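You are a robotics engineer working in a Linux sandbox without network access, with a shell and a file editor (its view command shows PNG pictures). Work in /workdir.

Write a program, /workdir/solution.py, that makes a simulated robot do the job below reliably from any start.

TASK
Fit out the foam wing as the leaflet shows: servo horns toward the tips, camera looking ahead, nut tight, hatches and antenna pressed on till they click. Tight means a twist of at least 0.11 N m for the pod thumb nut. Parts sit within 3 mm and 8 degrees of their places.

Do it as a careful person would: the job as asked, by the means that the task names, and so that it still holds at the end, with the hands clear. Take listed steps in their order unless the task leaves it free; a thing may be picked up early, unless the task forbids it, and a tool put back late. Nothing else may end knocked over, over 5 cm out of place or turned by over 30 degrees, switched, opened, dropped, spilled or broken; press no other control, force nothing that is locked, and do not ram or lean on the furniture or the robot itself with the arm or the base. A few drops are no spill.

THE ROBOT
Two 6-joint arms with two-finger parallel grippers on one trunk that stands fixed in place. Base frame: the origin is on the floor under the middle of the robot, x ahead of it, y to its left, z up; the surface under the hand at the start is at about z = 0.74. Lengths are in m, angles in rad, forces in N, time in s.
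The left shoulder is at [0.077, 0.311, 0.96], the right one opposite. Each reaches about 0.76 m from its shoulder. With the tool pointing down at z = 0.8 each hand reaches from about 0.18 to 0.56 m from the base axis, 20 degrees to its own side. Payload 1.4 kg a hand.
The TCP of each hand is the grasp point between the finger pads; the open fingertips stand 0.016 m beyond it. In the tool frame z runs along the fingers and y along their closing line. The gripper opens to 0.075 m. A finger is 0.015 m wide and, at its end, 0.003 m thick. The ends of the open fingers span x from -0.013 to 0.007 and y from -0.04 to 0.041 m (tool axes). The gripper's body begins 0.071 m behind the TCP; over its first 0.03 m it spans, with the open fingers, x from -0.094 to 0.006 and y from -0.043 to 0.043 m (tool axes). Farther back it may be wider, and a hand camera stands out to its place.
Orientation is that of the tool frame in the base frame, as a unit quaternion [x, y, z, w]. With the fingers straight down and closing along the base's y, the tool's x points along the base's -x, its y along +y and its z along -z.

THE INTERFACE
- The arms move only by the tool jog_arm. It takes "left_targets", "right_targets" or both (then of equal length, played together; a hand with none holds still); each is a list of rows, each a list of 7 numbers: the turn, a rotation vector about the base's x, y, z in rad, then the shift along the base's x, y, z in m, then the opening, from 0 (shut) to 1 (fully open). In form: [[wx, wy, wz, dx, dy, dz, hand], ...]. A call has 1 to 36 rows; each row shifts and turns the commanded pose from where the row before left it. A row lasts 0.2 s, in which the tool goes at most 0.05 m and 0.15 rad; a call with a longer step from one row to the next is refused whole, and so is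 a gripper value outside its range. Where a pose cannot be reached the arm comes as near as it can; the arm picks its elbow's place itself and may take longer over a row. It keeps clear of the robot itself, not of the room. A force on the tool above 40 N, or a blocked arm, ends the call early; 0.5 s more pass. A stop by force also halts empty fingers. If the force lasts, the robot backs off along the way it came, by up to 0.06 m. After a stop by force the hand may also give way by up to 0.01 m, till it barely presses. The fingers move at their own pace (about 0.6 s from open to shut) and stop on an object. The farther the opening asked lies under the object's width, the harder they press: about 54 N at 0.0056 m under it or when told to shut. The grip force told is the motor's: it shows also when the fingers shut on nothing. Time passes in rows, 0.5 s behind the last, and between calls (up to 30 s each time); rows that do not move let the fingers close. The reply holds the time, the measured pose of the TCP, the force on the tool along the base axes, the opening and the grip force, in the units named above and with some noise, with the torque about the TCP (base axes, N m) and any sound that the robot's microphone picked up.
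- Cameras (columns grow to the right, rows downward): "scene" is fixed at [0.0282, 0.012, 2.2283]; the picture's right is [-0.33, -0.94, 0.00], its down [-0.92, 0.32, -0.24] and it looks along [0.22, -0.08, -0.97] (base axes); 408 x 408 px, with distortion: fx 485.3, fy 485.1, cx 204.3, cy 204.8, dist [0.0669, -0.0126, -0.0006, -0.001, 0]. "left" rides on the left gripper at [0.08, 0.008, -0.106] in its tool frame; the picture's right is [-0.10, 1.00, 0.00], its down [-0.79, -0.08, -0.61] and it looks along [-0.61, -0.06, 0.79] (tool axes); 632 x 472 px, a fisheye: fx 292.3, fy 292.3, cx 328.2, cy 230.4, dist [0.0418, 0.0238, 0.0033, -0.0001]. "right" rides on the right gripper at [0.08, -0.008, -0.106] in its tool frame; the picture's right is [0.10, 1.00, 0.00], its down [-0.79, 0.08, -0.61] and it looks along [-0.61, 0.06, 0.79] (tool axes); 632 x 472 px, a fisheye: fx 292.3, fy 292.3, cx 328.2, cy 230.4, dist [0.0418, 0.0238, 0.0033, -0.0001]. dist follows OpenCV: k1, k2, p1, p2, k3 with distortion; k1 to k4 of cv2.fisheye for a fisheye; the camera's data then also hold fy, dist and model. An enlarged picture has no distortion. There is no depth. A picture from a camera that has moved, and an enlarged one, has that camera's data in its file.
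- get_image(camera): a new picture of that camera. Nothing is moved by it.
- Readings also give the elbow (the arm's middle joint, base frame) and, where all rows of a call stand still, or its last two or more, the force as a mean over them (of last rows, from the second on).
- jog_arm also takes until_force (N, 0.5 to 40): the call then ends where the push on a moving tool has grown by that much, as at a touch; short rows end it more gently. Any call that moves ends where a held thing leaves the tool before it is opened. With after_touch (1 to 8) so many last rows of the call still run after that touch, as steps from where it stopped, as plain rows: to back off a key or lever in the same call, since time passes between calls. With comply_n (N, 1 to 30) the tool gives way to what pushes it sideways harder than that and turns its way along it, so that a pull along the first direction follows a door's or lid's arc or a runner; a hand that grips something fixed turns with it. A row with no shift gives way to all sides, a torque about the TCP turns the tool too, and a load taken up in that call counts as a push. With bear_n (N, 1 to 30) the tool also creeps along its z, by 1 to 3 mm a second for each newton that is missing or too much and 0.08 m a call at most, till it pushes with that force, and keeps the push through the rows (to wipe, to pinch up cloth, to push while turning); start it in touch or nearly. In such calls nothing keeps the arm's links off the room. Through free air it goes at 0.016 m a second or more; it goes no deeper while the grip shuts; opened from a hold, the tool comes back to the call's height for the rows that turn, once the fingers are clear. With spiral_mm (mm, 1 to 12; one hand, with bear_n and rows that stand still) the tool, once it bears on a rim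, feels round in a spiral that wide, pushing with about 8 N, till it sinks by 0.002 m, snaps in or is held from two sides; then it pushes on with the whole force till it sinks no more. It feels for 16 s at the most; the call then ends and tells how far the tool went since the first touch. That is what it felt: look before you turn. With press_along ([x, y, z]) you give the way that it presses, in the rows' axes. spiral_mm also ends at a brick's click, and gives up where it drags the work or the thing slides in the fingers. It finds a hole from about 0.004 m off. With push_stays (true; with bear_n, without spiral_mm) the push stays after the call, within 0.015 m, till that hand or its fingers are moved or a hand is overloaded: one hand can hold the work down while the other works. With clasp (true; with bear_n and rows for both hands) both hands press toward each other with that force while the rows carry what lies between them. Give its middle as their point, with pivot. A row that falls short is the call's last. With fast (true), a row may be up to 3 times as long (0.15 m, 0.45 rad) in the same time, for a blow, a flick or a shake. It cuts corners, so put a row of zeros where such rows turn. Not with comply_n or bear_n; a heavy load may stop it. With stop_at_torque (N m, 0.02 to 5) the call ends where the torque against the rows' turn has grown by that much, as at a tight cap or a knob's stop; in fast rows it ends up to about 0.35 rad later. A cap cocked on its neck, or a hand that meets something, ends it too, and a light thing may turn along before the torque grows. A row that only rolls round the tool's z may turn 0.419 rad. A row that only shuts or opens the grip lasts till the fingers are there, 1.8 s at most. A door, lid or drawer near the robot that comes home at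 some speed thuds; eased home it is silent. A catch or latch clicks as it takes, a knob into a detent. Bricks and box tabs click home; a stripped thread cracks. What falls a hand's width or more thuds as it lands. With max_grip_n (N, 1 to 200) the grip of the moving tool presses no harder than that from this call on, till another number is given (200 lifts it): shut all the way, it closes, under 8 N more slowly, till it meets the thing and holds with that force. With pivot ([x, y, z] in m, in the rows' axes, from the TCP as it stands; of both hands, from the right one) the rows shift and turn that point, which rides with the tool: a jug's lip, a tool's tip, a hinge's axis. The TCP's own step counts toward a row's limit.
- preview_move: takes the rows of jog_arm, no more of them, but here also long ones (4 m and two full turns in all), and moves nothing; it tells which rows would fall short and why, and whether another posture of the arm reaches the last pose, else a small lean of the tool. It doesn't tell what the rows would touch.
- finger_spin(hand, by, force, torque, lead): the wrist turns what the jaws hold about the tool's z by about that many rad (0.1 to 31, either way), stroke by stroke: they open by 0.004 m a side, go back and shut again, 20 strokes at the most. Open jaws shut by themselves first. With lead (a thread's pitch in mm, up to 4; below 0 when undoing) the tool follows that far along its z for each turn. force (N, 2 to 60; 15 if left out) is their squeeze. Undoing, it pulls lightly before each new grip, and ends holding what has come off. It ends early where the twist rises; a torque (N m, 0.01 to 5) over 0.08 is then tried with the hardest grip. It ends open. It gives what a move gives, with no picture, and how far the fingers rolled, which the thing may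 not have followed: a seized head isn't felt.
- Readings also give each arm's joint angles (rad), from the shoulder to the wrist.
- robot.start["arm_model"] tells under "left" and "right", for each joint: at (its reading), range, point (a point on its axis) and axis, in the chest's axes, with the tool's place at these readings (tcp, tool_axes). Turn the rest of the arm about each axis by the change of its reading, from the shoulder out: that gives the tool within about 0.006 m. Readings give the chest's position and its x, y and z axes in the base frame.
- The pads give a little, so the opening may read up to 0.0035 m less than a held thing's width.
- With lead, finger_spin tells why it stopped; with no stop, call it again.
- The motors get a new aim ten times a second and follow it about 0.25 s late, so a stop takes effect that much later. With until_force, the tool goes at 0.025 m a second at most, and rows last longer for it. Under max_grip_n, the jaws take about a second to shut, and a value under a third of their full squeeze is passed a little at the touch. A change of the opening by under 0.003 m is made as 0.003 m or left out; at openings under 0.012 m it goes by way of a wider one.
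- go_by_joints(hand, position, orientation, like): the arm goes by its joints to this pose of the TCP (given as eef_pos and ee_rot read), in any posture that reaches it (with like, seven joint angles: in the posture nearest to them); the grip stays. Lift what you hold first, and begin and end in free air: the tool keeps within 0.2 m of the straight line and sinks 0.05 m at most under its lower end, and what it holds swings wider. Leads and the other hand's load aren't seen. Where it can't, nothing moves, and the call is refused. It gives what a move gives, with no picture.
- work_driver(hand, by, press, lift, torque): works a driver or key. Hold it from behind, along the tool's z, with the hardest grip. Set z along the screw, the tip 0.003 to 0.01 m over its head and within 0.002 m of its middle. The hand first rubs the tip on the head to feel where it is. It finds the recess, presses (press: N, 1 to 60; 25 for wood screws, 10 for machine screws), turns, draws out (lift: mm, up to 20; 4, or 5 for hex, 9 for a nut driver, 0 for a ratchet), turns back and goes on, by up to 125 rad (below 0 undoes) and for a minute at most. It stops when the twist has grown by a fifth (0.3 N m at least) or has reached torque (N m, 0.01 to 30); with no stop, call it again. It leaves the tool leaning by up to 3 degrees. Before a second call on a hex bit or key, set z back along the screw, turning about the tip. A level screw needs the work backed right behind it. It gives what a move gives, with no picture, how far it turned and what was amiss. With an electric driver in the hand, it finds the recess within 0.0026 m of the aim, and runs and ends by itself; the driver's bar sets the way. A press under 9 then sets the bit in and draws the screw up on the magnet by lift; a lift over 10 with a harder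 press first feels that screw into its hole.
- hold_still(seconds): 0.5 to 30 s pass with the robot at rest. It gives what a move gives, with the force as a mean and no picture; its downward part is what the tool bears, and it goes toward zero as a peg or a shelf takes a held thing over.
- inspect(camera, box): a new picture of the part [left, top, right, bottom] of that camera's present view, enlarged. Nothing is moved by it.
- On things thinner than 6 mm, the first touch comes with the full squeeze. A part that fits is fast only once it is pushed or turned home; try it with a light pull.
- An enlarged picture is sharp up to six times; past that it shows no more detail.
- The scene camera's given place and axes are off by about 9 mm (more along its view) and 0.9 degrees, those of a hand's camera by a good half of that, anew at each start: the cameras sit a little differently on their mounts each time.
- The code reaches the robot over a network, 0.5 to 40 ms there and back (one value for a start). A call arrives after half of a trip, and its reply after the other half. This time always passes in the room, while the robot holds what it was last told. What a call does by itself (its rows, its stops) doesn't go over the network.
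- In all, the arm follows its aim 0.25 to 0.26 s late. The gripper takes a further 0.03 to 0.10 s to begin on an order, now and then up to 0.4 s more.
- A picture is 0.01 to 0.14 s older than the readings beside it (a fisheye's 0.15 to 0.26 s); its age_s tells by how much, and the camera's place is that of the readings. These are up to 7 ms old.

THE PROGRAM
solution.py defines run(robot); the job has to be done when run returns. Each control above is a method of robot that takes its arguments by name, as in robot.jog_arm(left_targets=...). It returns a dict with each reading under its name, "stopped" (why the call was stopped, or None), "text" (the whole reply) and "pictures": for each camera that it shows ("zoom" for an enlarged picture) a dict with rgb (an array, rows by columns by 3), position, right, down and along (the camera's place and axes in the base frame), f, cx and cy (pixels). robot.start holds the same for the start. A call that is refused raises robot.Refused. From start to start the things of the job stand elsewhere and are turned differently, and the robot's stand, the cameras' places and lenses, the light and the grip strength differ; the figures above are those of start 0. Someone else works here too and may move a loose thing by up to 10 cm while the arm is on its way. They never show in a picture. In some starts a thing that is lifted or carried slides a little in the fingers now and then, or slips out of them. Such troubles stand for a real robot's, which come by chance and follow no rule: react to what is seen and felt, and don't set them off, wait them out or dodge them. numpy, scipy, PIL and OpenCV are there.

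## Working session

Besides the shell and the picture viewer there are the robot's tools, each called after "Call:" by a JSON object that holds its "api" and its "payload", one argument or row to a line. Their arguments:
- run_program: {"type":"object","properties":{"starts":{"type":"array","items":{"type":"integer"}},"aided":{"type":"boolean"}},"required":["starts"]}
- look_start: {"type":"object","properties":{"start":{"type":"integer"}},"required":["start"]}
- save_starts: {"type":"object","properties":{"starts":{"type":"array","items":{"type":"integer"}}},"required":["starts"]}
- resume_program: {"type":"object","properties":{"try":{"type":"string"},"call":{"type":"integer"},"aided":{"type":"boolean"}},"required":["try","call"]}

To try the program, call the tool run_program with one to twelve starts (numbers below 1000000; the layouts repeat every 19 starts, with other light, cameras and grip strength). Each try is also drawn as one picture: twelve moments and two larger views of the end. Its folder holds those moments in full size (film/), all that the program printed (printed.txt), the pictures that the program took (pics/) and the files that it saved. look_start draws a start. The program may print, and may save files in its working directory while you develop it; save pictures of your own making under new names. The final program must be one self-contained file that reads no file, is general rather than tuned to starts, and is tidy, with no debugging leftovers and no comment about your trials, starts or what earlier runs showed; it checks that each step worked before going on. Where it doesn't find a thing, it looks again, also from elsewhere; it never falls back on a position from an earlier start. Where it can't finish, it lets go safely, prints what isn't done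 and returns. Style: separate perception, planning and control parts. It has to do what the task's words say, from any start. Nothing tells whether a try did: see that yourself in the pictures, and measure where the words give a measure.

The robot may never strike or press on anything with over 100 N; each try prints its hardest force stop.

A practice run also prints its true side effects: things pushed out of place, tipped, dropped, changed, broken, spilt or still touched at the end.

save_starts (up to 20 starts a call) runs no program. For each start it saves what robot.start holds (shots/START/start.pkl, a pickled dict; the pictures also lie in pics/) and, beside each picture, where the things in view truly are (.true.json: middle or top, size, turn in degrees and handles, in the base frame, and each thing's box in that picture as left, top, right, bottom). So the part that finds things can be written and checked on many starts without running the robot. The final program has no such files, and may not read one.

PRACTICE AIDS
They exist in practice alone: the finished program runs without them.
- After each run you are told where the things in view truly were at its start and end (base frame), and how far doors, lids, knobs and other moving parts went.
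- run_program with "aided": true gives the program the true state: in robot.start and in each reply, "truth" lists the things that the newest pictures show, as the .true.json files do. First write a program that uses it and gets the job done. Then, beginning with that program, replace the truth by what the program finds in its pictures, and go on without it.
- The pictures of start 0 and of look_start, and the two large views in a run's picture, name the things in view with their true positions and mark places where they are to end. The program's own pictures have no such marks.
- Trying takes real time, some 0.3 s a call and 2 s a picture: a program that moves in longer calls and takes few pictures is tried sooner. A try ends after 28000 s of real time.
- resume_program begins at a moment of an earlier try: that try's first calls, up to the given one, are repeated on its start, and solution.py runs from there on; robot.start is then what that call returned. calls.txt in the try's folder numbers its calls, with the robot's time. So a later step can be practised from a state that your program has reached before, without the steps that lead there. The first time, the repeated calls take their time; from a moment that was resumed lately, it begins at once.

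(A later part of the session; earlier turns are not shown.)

```bash
cd /workdir; cat env.sh; ls; wc -l src/*.py lib/*.py
```

```text
export OMP_NUM_THREADS=1 OPENBLAS_NUM_THREADS=1 MALLOC_TRIM_THRESHOLD_=1000000000 MALLOC_MMAP_THRESHOLD_=1000000000 PYTHONPATH=/workdir/lib:/workdir:$PYTHONPATH
cd /workdir
__pycache__
build.py
env.sh
fingercal.pkl
h.txt
kin0.pkl
kin1.pkl
lib
mont.py
partcal0.pkl
partcal1.pkl
partcal2.pkl
partcal3.pkl
partcal4.pkl
pics
runs
shots
solution.py
src
start0
t1.py
t2.py
t3.py
t4.py
v
wing_sfm.pkl
wing_sfm2.pkl
wing_sfm3.pkl
wing_sfm4.pkl
wingcal.pkl
   100 src/a_base.py
   152 src/b_shapes.py
   245 src/c_catalogue.py
   196 src/d_fit.py
   186 src/e_search.py
   112 src/f_calibration.py
    63 src/g_arm.py
    82 lib/cal.py
  1052 lib/core.py
    53 lib/dev.py
    36 lib/fingercal.py
    23 lib/kinfit.py
    32 lib/partcal.py
    30 lib/partcal2.py
    33 lib/partcal3.py
    82 lib/sfm.py
    31 lib/surveycal.py
    47 lib/wingcal.py
  2555 total
```

```bash
cd /workdir; cat src/a_base.py src/b_shapes.py
```

```text
"""Fits out the foam flying wing in the order of its leaflet.

Lengths are in mm and angles in rad; a pose is a 4 x 4 matrix.  The file has four parts:
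geometry and the catalogue of shapes, perception, planning, and control.
"""
import functools
import itertools
import math
from dataclasses import dataclass, field

import cv2
import numpy as np
from scipy.spatial import ConvexHull
from scipy.spatial.transform import Rotation

cv2.setNumThreads(1)

# ======================================================================================
# Geometry
# ======================================================================================

X, Y, Z = np.eye(3)
DEG = np.pi / 180


def pose(position=(0, 0, 0), rotation=None):
    result = np.eye(4)
    result[:3, 3] = position
    if rotation is not None:
        result[:3, :3] = rotation
    return result


def shift(x, y, z):
    return pose((x, y, z))


def turn(axis, angle=1.0):
    """The pose that turns about an axis through the origin."""
    return pose(rotation=cv2.Rodrigues(np.asarray(axis, float) * angle)[0])


def inv(frame):
    return pose(-frame[:3, :3].T @ frame[:3, 3], frame[:3, :3].T)


def apply(frame, points):
    return np.asarray(points, float) @ frame[:3, :3].T + frame[:3, 3]


def unit(vectors):
    return vectors / np.maximum(np.linalg.norm(vectors, axis=-1, keepdims=True), 1e-12)


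def dot(a, b):
    return np.einsum("...i,...i->...", a, b)


def rotvec(frame):
    return Rotation.from_matrix(frame[:3, :3]).as_rotvec()


def as_step(frame):
    """A pose as six numbers: shift, then rotation vector."""
    return np.r_[frame[:3, 3], rotvec(frame)]


def from_step(step):
    return pose(step[:3], turn(step[3:])[:3, :3])


def heading(frame):
    return np.arctan2(frame[1, 0] - frame[0, 1], frame[0, 0] + frame[1, 1])


def wrap(angle, period=2 * np.pi):
    return (angle + period / 2) % period - period / 2


def gap(a, b):
    """Distance and angle between two poses."""
    step = as_step(inv(a) @ b)
    return np.linalg.norm(step[:3]), np.linalg.norm(step[3:])


def skew(v):
    return np.array([[0, -v[2], v[1]], [v[2], 0, -v[0]], [-v[1], v[0], 0]])


def adjoint(frame):
    """Carries a small step from a frame's own axes into those of its parent."""
    rotation = frame[:3, :3]
    return np.block([[rotation, skew(frame[:3, 3]) @ rotation], [np.zeros((3, 3)), rotation]])


def spread(shift_mm, turn_deg):
    """Covariance of a small step from its standard deviations."""
    return np.diag(np.r_[np.broadcast_to(shift_mm, 3), np.broadcast_to(turn_deg, 3) * DEG] ** 2)


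class Solid:
    """A convex body lofted through rings of corners and grown by a rounding radius."""

    def __init__(self, rings, colour, radius=0.0, creases=True, outline=True):
        self.rings = np.array(rings, float)
        self.colour, self.radius, self.creases, self.outline = colour, radius, creases, outline
        self.corners = self.rings.reshape(-1, 3)
        count, sides = self.rings.shape[:2]
        index = np.arange(count * sides).reshape(count, sides)
        faces = [[index[i, j], index[i, (j + 1) % sides], index[i + 1, (j + 1) % sides], index[i + 1, j]]
                 for i in range(count - 1) for j in range(sides)] + [list(index[0][::-1]), list(index[-1])]
        normals, offsets, owners = [], [], {}
        for number, face in enumerate(faces):
            corners = self.corners[face]
            normal = unit(np.cross(corners, np.roll(corners, -1, 0)).sum(0))
            normal *= np.sign(normal @ (corners.mean(0) - self.corners.mean(0)))
            normals.append(normal)
            offsets.append((self.corners @ normal).max() + radius)
            for a, b in zip(face, face[1:] + face[:1]):
                owners.setdefault((min(a, b), max(a, b)), []).append(number)
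        self.normals, self.offsets = np.array(normals), np.array(offsets)
        self.edges = np.array([ends + tuple(pair) for ends, pair in owners.items()])

    def moved(self, frame):
        return Solid(apply(frame, self.rings), self.colour, self.radius, self.creases, self.outline)


def rectangle(x0, x1, y0, y1, z):
    return [(x0, y0, z), (x1, y0, z), (x1, y1, z), (x0, y1, z)]


def box(x0, x1, y0, y1, z0, z1, colour, radius=0.0, **options):
    r = radius
    return Solid([rectangle(x0 + r, x1 - r, y0 + r, y1 - r, z) for z in (z0 + r, z1 - r)], colour, r, **options)


def block(length, width, z0, z1, colour, radius=0.0, **options):
    return box(-length / 2, length / 2, -width / 2, width / 2, z0, z1, colour, radius, **options)


def octagon(x0, x1, half_width, corner, z):
    side = [(x0, corner - half_width, z), (x0 + corner, -half_width, z),
            (x1 - corner, -half_width, z), (x1, corner - half_width, z)]
    return np.vstack([side, mirrored(side)])


def circle(x, y, z, radius, sides=20):
    angles = np.arange(sides) * 2 * np.pi / sides
    return np.c_[x + radius * np.cos(angles), y + radius * np.sin(angles), np.full(sides, z)]


def lathe(profile, colour, x=0.0, y=0.0, sides=20, **options):
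    """A body of revolution about an upright axis; the profile lists (radius, height)."""
    return Solid([circle(x, y, z, radius, sides) for radius, z in profile], colour, **options)


def mirrored(points):
    return np.array(points, float)[::-1] * (1, -1, 1)


@dataclass
class Marking:
    """A line on a surface.  Seen from the side `facing`, the colour lies to its left."""
    points: np.ndarray
    colour: str
    closed: bool = True
    facing: tuple = (0, 0, 1)
    slack: float = 0.1


class Shape:
    """Solids and markings in one frame, with points spread along all their edges."""

    def __init__(self, solids, markings=(), spacing=1.5):
        self.solids, self.markings = list(solids), list(markings)
        rows = []
        for number, solid in enumerate(self.solids):
            for a, b, one, two in solid.edges if solid.outline else ():
                n1, n2 = solid.normals[one], solid.normals[two]
                rows.append((solid.corners[a], solid.corners[b], n1, n2, solid.radius, number,
                             solid.creases and n1 @ n2 < 0.85, solid.colour, 0.1 + 0.05 * solid.radius))
        for marking in self.markings:
            points = np.asarray(marking.points, float)
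            ends = zip(points, np.roll(points, -1, 0)) if marking.closed else zip(points, points[1:])
            rows += [(a, b, marking.facing, marking.facing, 0, -1, False, marking.colour, marking.slack)
                     for a, b in ends]
        columns = [np.array(column) for column in zip(*rows)] if rows else [np.zeros((0, 3))] * 9
        self.start, self.end, self.normal1, self.normal2, self.radius, self.owner, self.sharp, \
            self.colour, self.slack = columns
        lengths = np.linalg.norm(self.end - self.start, axis=1)
        counts = np.maximum(1, np.round(lengths / spacing)).astype(int)
        self.edge = np.repeat(np.arange(len(counts)), counts)
        self.share = (np.arange(counts.sum()) - np.repeat(np.cumsum(counts) - counts, counts) + 0.5) / counts[self.edge]
        self.length = (lengths / counts)[self.edge]
        self.corners = np.vstack([solid.corners + solid.radius * way for solid in self.solids
                                  for way in (np.r_[np.eye(3), -np.eye(3)] if solid.radius else [np.zeros(3)])])
        self.low, self.high = self.corners.min(0), self.corners.max(0)
        self.middle, self.extent = (self.low + self.high) / 2, np.linalg.norm(self.high - self.low) / 2
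        self.normals = np.vstack([solid.normals for solid in self.solids])
        self.offsets = np.concatenate([solid.offsets for solid in self.solids])
        self.first_plane = np.cumsum([0] + [len(solid.offsets) for solid in self.solids[:-1]])

    def without(self, unwanted):
        """Leaves out the edge points that a test of (place, direction, number of the solid) picks."""
        along = (self.end - self.start)[self.edge]
        keep = ~unwanted(self.start[self.edge] + self.share[:, None] * along, unit(along), self.owner[self.edge])
        self.edge, self.share, self.length = self.edge[keep], self.share[keep], self.length[keep]
        return self

    def contour(self, eye, edge=None, share=None):
        """The edge points as seen from `eye`: place, tangent, outward normal, whether they show
        and whether they are creases rather than outline."""
        edge, share = (self.edge, self.share) if edge is None else (edge, share)
        along = (self.end - self.start)[edge]
        points = self.start[edge] + share[:, None] * along
        along, ray = unit(along), unit(points - eye)
        n1, n2 = self.normal1[edge], self.normal2[edge]
        marking = self.owner[edge] < 0
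        normal = unit(np.cross(along, ray))
        outward = np.where(marking[:, None], np.cross(along, n1), n1 + n2)
        normal *= np.where(dot(normal, outward) < 0, -1, 1)[:, None]
        face1, face2 = -dot(n1, ray), -dot(n2, ray)
        outline = (face1 > 0) != (face2 > 0)
        crease = self.sharp[edge] & (np.minimum(face1, face2) > 0.15)
        points += self.radius[edge][:, None] * np.where(crease[:, None], unit(n1 + n2), normal)
        shows = np.where(marking, face1 > 0.2, outline | crease) & (np.abs(dot(along, ray)) < 0.97)
        return points, along, normal, shows, crease

    def entries(self, eye, rays, margin=0.0):
        """For each ray and each solid, how far from the eye the ray enters it; infinite if it passes by."""
        slope = rays @ self.normals.T
        reach = (self.offsets + margin - self.normals @ eye) / np.where(np.abs(slope) < 1e-9, 1e-9, slope)
        enters = np.maximum.reduceat(np.where(slope <= -1e-9, reach, 0), self.first_plane, axis=1)
        leaves = np.minimum.reduceat(np.where(slope > -1e-9, reach, np.inf), self.first_plane, axis=1)
        return np.where(enters < leaves, enters, np.inf)

    def hides(self, eye, points, margin=0.0, short=0.4):
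        """For each point and each solid, whether the solid lies between the eye and the point."""
        distance = np.linalg.norm(points - eye, axis=1, keepdims=True)
        return self.entries(eye, (points - eye) / distance, margin) < distance - short

    def paint(self, eye, rays):
        """The number of the solid that each ray meets first, or -1."""
        entries = self.entries(eye, rays)
        return np.where(np.isfinite(entries.min(1)), entries.argmin(1), -1)

    def clearance(self, points):
        """Roughly the distance of each point from the shape; negative inside."""
        heights = points @ self.normals.T - self.offsets
        return np.maximum.reduceat(heights, self.first_plane, axis=1).min(1)
```

```bash
cd /workdir; cat src/c_catalogue.py
```

```text
# ======================================================================================
# Catalogue: the wing, the trays, the fingers and the parts
# ======================================================================================
# The wing's frame has x toward the tail, y to the robot's left and z up from the table.
# A part's frame lies under its middle, with the axes that it has when it is fitted.

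TABLE = 740.0
TRAY_FLOOR, RIM = 4.0, 12.0
DECK = 25.2             # top of the fuselage
STUD_X = 108.0
TIP = 16.0              # the fingertips lie this far beyond the TCP
FULL_OPENING = 75.0


def wing_top(x, y):
    """Height of the wing panel's upper surface."""
    span = np.abs(y)
    leading, trailing = -101.42 + 0.5775 * span, 95.9 + 0.1912 * span
    s = np.clip((x - leading) / (trailing - leading), 1e-4, 1.05)
    section = 0.2969 * s ** 0.5 - 0.126 * s - 0.3516 * s ** 2 + 0.2843 * s ** 3 - 0.1015 * s ** 4
    return 1 + 10 * (25.16 - 0.0629 * span) * section


def draped(corners, pieces, closed=False):
    """A line between the corners, laid on the wing panel."""
    corners = np.array(corners + corners[:1] if closed else corners, float)
    steps = np.arange((len(corners) - 1) * pieces + (not closed)) / pieces
    x, y = (np.interp(steps, np.arange(len(corners)), column) for column in corners.T)
    return np.c_[x, y, wing_top(x, y)]


def leading_edge(y):
    return -102.17 + 0.5882 * y


def hinge_line(y):
    return 57.43 + 0.2664 * y


def trailing_edge(y):
    return 94.94 + 0.1913 * y


def make_wing():
    def panel_pocket(x, y, a, b):
        return Marking(draped([(x - a, y - b), (x + a, y - b), (x + a, y + b), (x - a, y + b)], 3, True), "hollow")

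    markings = [Marking(rectangle(x - a, x + a, -b, b, DECK), "hollow") for x, a, b in
                ((-123.2, 9.5, 10.5), (-61.1, 35.4, 17.4), (-7, 7.5, 14.5), (46.9, 13.4, 18.4), (75.1, 8, 18.5))]
    markings += [Marking([(23, -27, DECK), (23, 27, DECK)], "hollow", False),
                 Marking([(17, 27, DECK), (17, -27, DECK)], "hollow", False),
                 panel_pocket(-11, -72, 14.5, 14.5), panel_pocket(-11, 72, 12.5, 12.5)]
    half = [panel_pocket(63, 122, 12, 12.5),
            Marking(draped([(23, 36), (23, 110.5), (17, 110.5), (17, 36)], 4), "hollow", False),
            Marking(draped([(leading_edge(160) + 12, 160), (hinge_line(160) - 2, 160)], 8), "orange", False),
            Marking(draped([(hinge_line(186) - 2, 186), (leading_edge(186) + 12, 186)], 8), "orange", False),
            Marking(draped([(hinge_line(194), 194), (hinge_line(52), 52), (trailing_edge(52) - 2, 52)], 6),
                    "orange", False),
            Marking([(trailing_edge(y), y, 1.6) for y in (54, 219)], "orange", False),
            Marking(draped([(trailing_edge(220) - 1, 220), (hinge_line(220) + 1, 220)], 2), "orange", False),
            Marking(rectangle(48.6, 110, 199.3, 204.7, 20), "hollow", slack=0.3)]
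    markings += half + [Marking(mirrored(m.points), m.colour, m.closed, slack=m.slack) for m in half]
    side = [(-137, 11.6, 0), (-102.9, 27.8, 0), (100.1, 27.8, 0), (141, 17, 0)]
    solids = [Solid([np.vstack([side, mirrored(side)]) + z * Z for z in (4, DECK - 4)], "foam", 4, creases=False)]
    for sign in (1, -1):
        solids.append(Solid([[(leading_edge(y) + 8.27 + a, sign * y, 2 + b) for a, b in ((0, 0), (6, 1), (6, -0.5))]
                             for y in (36, 218)], "foam", 7.07, creases=False))
    solids += [box(44.2, 114.2, y - 6.1, y + 6.1, 0, 20, "black", 1.2, creases=False) for y in (202, -202)]
    solids += [lathe([(2, DECK), (2, DECK + 3.4), (1, DECK + 4.9)], "black", x, y, 10, creases=False)
               for x in (-98.5, 4.5, 32.5, 85.5) for y in (-21.4, 21.4)]

    def unreliable(place, way, solid):
        return (((solid == 0) & (np.abs(place[:, 0]) < 98))
                | ((solid == 1) | (solid == 2)) & ((np.abs(place[:, 2] - 2) > 1e-6) | (np.abs(way[:, 1]) < 0.5))
                | ((solid == 3) | (solid == 4)) & (place[:, 2] < 17)
                | (solid > 4) & (place[:, 2] < DECK + 0.01))

    return Shape(solids, markings, 2.5).without(unreliable)


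def make_wing_body():
    """The wing as a plain obstacle, without its pockets."""
    solids = list(WING.solids[:1] + WING.solids[3:]) + [
        lathe([(2.3, DECK), (2.3, 37)], "foam", STUD_X, sides=6), lathe([(2, DECK), (2, 31.5)], "foam", 125, sides=6)]
    for sign in (1, -1):
        rings = []
        for y in (0, 220):
            x = leading_edge(y) + np.array([0.005, 0.04, 0.12, 0.21, 0.3, 0.42, 0.6, 0.8, 1]) * (197 - 0.397 * y)
            rings.append([(x[0], sign * y, 0), *np.c_[x, np.full(9, sign * y), wing_top(x, y)], (x[-1], sign * y, 0)])
        solids.append(Solid(rings, "foam"))
    return Shape(solids, spacing=50)


# Per section of a finger: z, its back edge's x, and the y of its inner and outer faces from the pad.
FINGER_SECTIONS = [(16, -3.6, 0, 1.5), (14.5, -6.3, 0, 2.7), (5, -14.9, 0, 4.4), (-5, -22.8, 0, 6.1),
                   (-14, -31.5, 0.75, 8), (-30, -48.4, 2.3, 15), (-45, -69.9, 4.9, 21.1), (-57, -87.9, 5.7, 25.3),
                   (-66, -90, 5.7, 25.3)]


@functools.lru_cache(maxsize=64)
def fingers(opening):
    """Both fingers in the tool's frame, with the rail that they run on."""
    solids = []
    for sign in (1, -1):
        rings = [rectangle(back, 4 if z == TIP else 5.6, sign * (opening / 2 + inner), sign * (opening / 2 + outer), z)
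                 for z, back, inner, outer in FINGER_SECTIONS]
        solids += [Solid(pair, "black", creases=False) for pair in zip(rings, rings[1:])]
    solids.append(box(-94, 7, -60, 60, -101, -64, "black", outline=False))
    return Shape(solids, spacing=2.0).without(
        lambda place, way, _: (np.abs(way[:, 2]) < 1e-3) & (place[:, 2] < TIP) | (place[:, 2] < -45))


def decal(x0, x1, y0, y1, z, colour):
    return box(x0, x1, y0, y1, z - 0.5, z + 0.05, colour, outline=False)


def make_servo():
    horn = Solid([rectangle(-3.4, 3.4, -7.3, -4.8, 13), rectangle(-1.9, 1.9, -7.3, -4.8, 25)], "white", outline=False)
    return Shape([block(23, 24, 0, 12.1, "blue", 1.1), decal(-7, 7, 0, 9.1, 12.1, "yellow"),
                  lathe([(4, 12), (4, 13.3)], "white", 0, -6, 10, outline=False), horn],
                 [Marking(rectangle(-7.1, 7.1, 0, 9.15, 12.1), "yellow")])


def make_transmitter():
    ribs = [box(-12, 12, y - 0.75, y + 0.75, 10, 12.5, "purple", outline=False) for y in (-11.5, -8.3, 8.3, 11.5)]
    return Shape([block(28, 28, 0, 10, "purple", 1), lathe([(5.3, 10), (5.3, 14)], "gold", sides=6, outline=False),
                  lathe([(3, 14), (3, 20.6), (2.15, 22)], "gold", sides=14)] + ribs)


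def make_camera():
    lens = shift(-4.7, 0, 16.3) @ turn(Y, -75.6 * DEG)
    return Shape([block(18, 20, 0, 8.2, "teal", 0.8), box(-4.7, 9, -9.45, 9.45, 8.2, 24.9, "black", 1),
                  box(-3.8, 8.7, 9.5, 11.5, 9.4, 22, "teal", 0.8), box(-3.8, 8.7, -11.5, -9.5, 9.4, 22, "teal", 0.8),
                  lathe([(6.7, -1), (6.7, 6.8)], "black", sides=16, creases=False).moved(lens),
                  lathe([(8, 6.8), (8, 11.6)], "black", sides=16, creases=False).moved(lens)])


def make_pod():
    """The origin lies in the hole for the stud."""
    shaft = shift(0, 0, 18.8) @ turn(Y, 90 * DEG)
    return Shape([Solid([octagon(-10.9, 35.8, 15, 2.6, z) for z in (0, 3.5)], "crimson"),
                  box(28.3, 33, -10.9, 10.9, 2.5, 29.8, "crimson", 1),
                  lathe([(9.4, 34), (9.4, 45.4)], "gold").moved(shaft),
                  box(47.5, 52, -50, 50, 15, 22.6, "black", outline=False)],
                 [Marking(circle(x, 0, 3.5, 2.45, 10)[::-1], "crimson") for x in (0, 17)])


def make_fin():
    """The origin lies under the middle of the root."""
    outline = [(-29.8, 0), (29.8, 0), (29.8, 21), (44.2, 78), (16.8, 78), (-29.8, 20.8)]
    stripe = [(2.1, 2, 60), (8.7, 2, 68.1), (41.7, 2, 68.1), (39.6, 2, 60)]
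    return Shape([Solid([[(x, y, z) for x, z in outline] for y in (-2, 2)], "orange"),
                  Solid([[(x, y, z) for x, _, z in stripe] for y in (-2.05, 2.05)], "black", outline=False)],
                 [Marking(stripe, "black", facing=Y), Marking(mirrored(stripe), "black", facing=-Y)], 2.0)


def make_hatch(length, height, colour):
    rings = [octagon(inset - length / 2, length / 2 - inset, 27 - inset, 2.3, z)
             for inset, z in ((0, 0), (0, height - 4.9), (5, height))]
    return Shape([Solid(rings, colour)], spacing=2.0)


def make_antenna():
    return Shape([lathe([(6, 0), (6, 9.8)], "gold", sides=16), lathe([(5.7, 9.8), (5.7, 18), (4.3, 19.8)], "black", sides=16),
                  lathe([(2.5, 19.8), (2.5, 26.6)], "black", sides=12, creases=False),
                  lathe([(3, 26.6), (8.8, 30.7), (8.8, 42.5), (7, 45)], "white", sides=16)])


def make_tray(length, width):
    """The floor and the four walls, of which only the outer outline is looked for."""
    a, b = length / 2, width / 2
    walls = [box(-a, a, y, y + 3, 0, RIM, "tray") for y in (-b, b - 3)]
    walls += [box(x, x + 3, -b, b, 0, RIM, "tray") for x in (-a, a - 3)]
    return Shape([Solid([octagon(-a, a, b, 5, z) for z in (0, RIM)], "tray", creases=False)], spacing=4.0), \
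        Shape(walls + [block(length, width, 0, TRAY_FLOOR, "tray")], spacing=50)


@dataclass
class Grip:
    """Two opposite faces to hold a part by, given by the box between them."""
    axis: int               # the fingers close along this axis of the part
    low: tuple
    high: tuple


class Kind:
    """A kind of part.  It looks the same after a turn of 360 / `turns` degrees about z."""

    def __init__(self, shape, colour, turns, grips, lettering=None):
        self.shape, self.colour, self.turns, self.grips, self.lettering = shape, colour, turns, grips, lettering
        self.symmetries = [turn(Z, 2 * np.pi * step / turns) for step in range(turns)]
        hull = ConvexHull(shape.corners).equations
        volumes = [np.prod(np.ptp(solid.corners, axis=0) + 2 * solid.radius) for solid in shape.solids]
        self.centre = np.average([solid.corners.mean(0) for solid in shape.solids], 0, volumes)
        heights = -(hull @ np.r_[self.centre, 1])
        self.rests = [-Z]       # the directions of the part that can point down
        for number in np.argsort(heights):
            down = hull[number, :3]
            stands = (hull @ np.r_[self.centre + heights[number] * down, 1]).max() < 1e-6
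            if stands and all(apply(symmetry, down) @ rest < 0.68 for rest in self.rests for symmetry in self.symmetries):
                self.rests.append(down)

    def resting(self, down, angle, x, y, floor):
        """The pose with `down` pointing down, turned by an angle, and with its centre above (x, y)."""
        axis = np.cross(down, -Z)
        frame = turn(Z, angle) @ turn(unit(axis) if axis @ axis > 1e-9 else Y, math.acos(np.clip(-down[2], -1, 1)))
        centre = apply(frame, self.centre)
        return shift(x - centre[0], y - centre[1], floor - apply(frame, self.shape.corners)[:, 2].min()) @ frame


def box_grips(length, width, height, inset):
    """All three pairs of faces of a block whose edges are rounded by `inset`."""
    low, high = np.array([-length / 2, -width / 2, 0]), np.array([length / 2, width / 2, height])
    return [Grip(axis, low + inset * (1 - way), high - inset * (1 - way)) for axis, way in enumerate(np.eye(3))]


def plain_kind(length, width, height, colour, radius, lettering):
    return Kind(Shape([block(length, width, 0, height, colour, radius)]), colour, 2,
                box_grips(length, width, height, radius), lettering)


WING = make_wing()
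WING_BODY = make_wing_body()
TRAYS = {"gear tray": make_tray(298, 185), "hatch tray": make_tray(298, 175)}
KINDS = {
    "spar": Kind(Shape([block(5, 220, 0, 12, "black", 0.8)], spacing=2.5), "black", 2, box_grips(5, 220, 12, 0.8)),
    "servo": Kind(make_servo(), "blue", 1, box_grips(23, 24, 12.1, 1)),
    "battery": plain_kind(70, 34, 24, "yellow", 2.5, (22, 3.5)),
    "autopilot": plain_kind(26, 36, 16, "green", 0.9, (4.5, 11)),
    "receiver": plain_kind(14, 28, 15, "white", 0.8, (3, 5)),
    "motor driver": plain_kind(15, 36, 15, "red", 3.1, (2, 11)),
    "transmitter": Kind(make_transmitter(), "purple", 4, box_grips(28, 28, 10, 1)),
    "satellite": Kind(Shape([block(24, 24, 0, 13, "black", 1), block(18.1, 18.1, 12, 17, "tan", 0.4)]), "black", 4,
                      box_grips(24, 24, 13, 1)),
    "pod": Kind(make_pod(), "crimson", 1, [Grip(1, (29, -10.9, 4), (32.5, 10.9, 29))]),
    "nut": Kind(Shape([lathe([(9.3, 0), (9.3, 10)], "teal"), lathe([(2.2, 9), (2.2, 10.05)], "black", sides=8, outline=False)],
                      [Marking(circle(0, 0, 10, 2.25, 10), "hollow")], 1.2), "teal", 24, [Grip(1, (-1, -9.3, 0), (1, 9.3, 10))]),
    "tail hatch": Kind(make_hatch(64, 16, "black"), "black", 2, [Grip(1, (-29, -27, 0), (29, 27, 11))]),
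    "nose hatch": Kind(make_hatch(114, 19, "orange"), "orange", 2, [Grip(1, (-54, -27, 0), (54, 27, 14))]),
    "antenna": Kind(make_antenna(), "gold", 24, [Grip(1, (-1, -8.8, 31), (1, 8.8, 42.5))]),
    "camera": Kind(make_camera(), "teal", 1, [Grip(1, (-3, -11.5, 10), (8, 11.5, 21.2))]),
    "fin": Kind(make_fin(), "orange", 1, [Grip(1, (10, -2, 25), (30, 2, 68))]),
}
```

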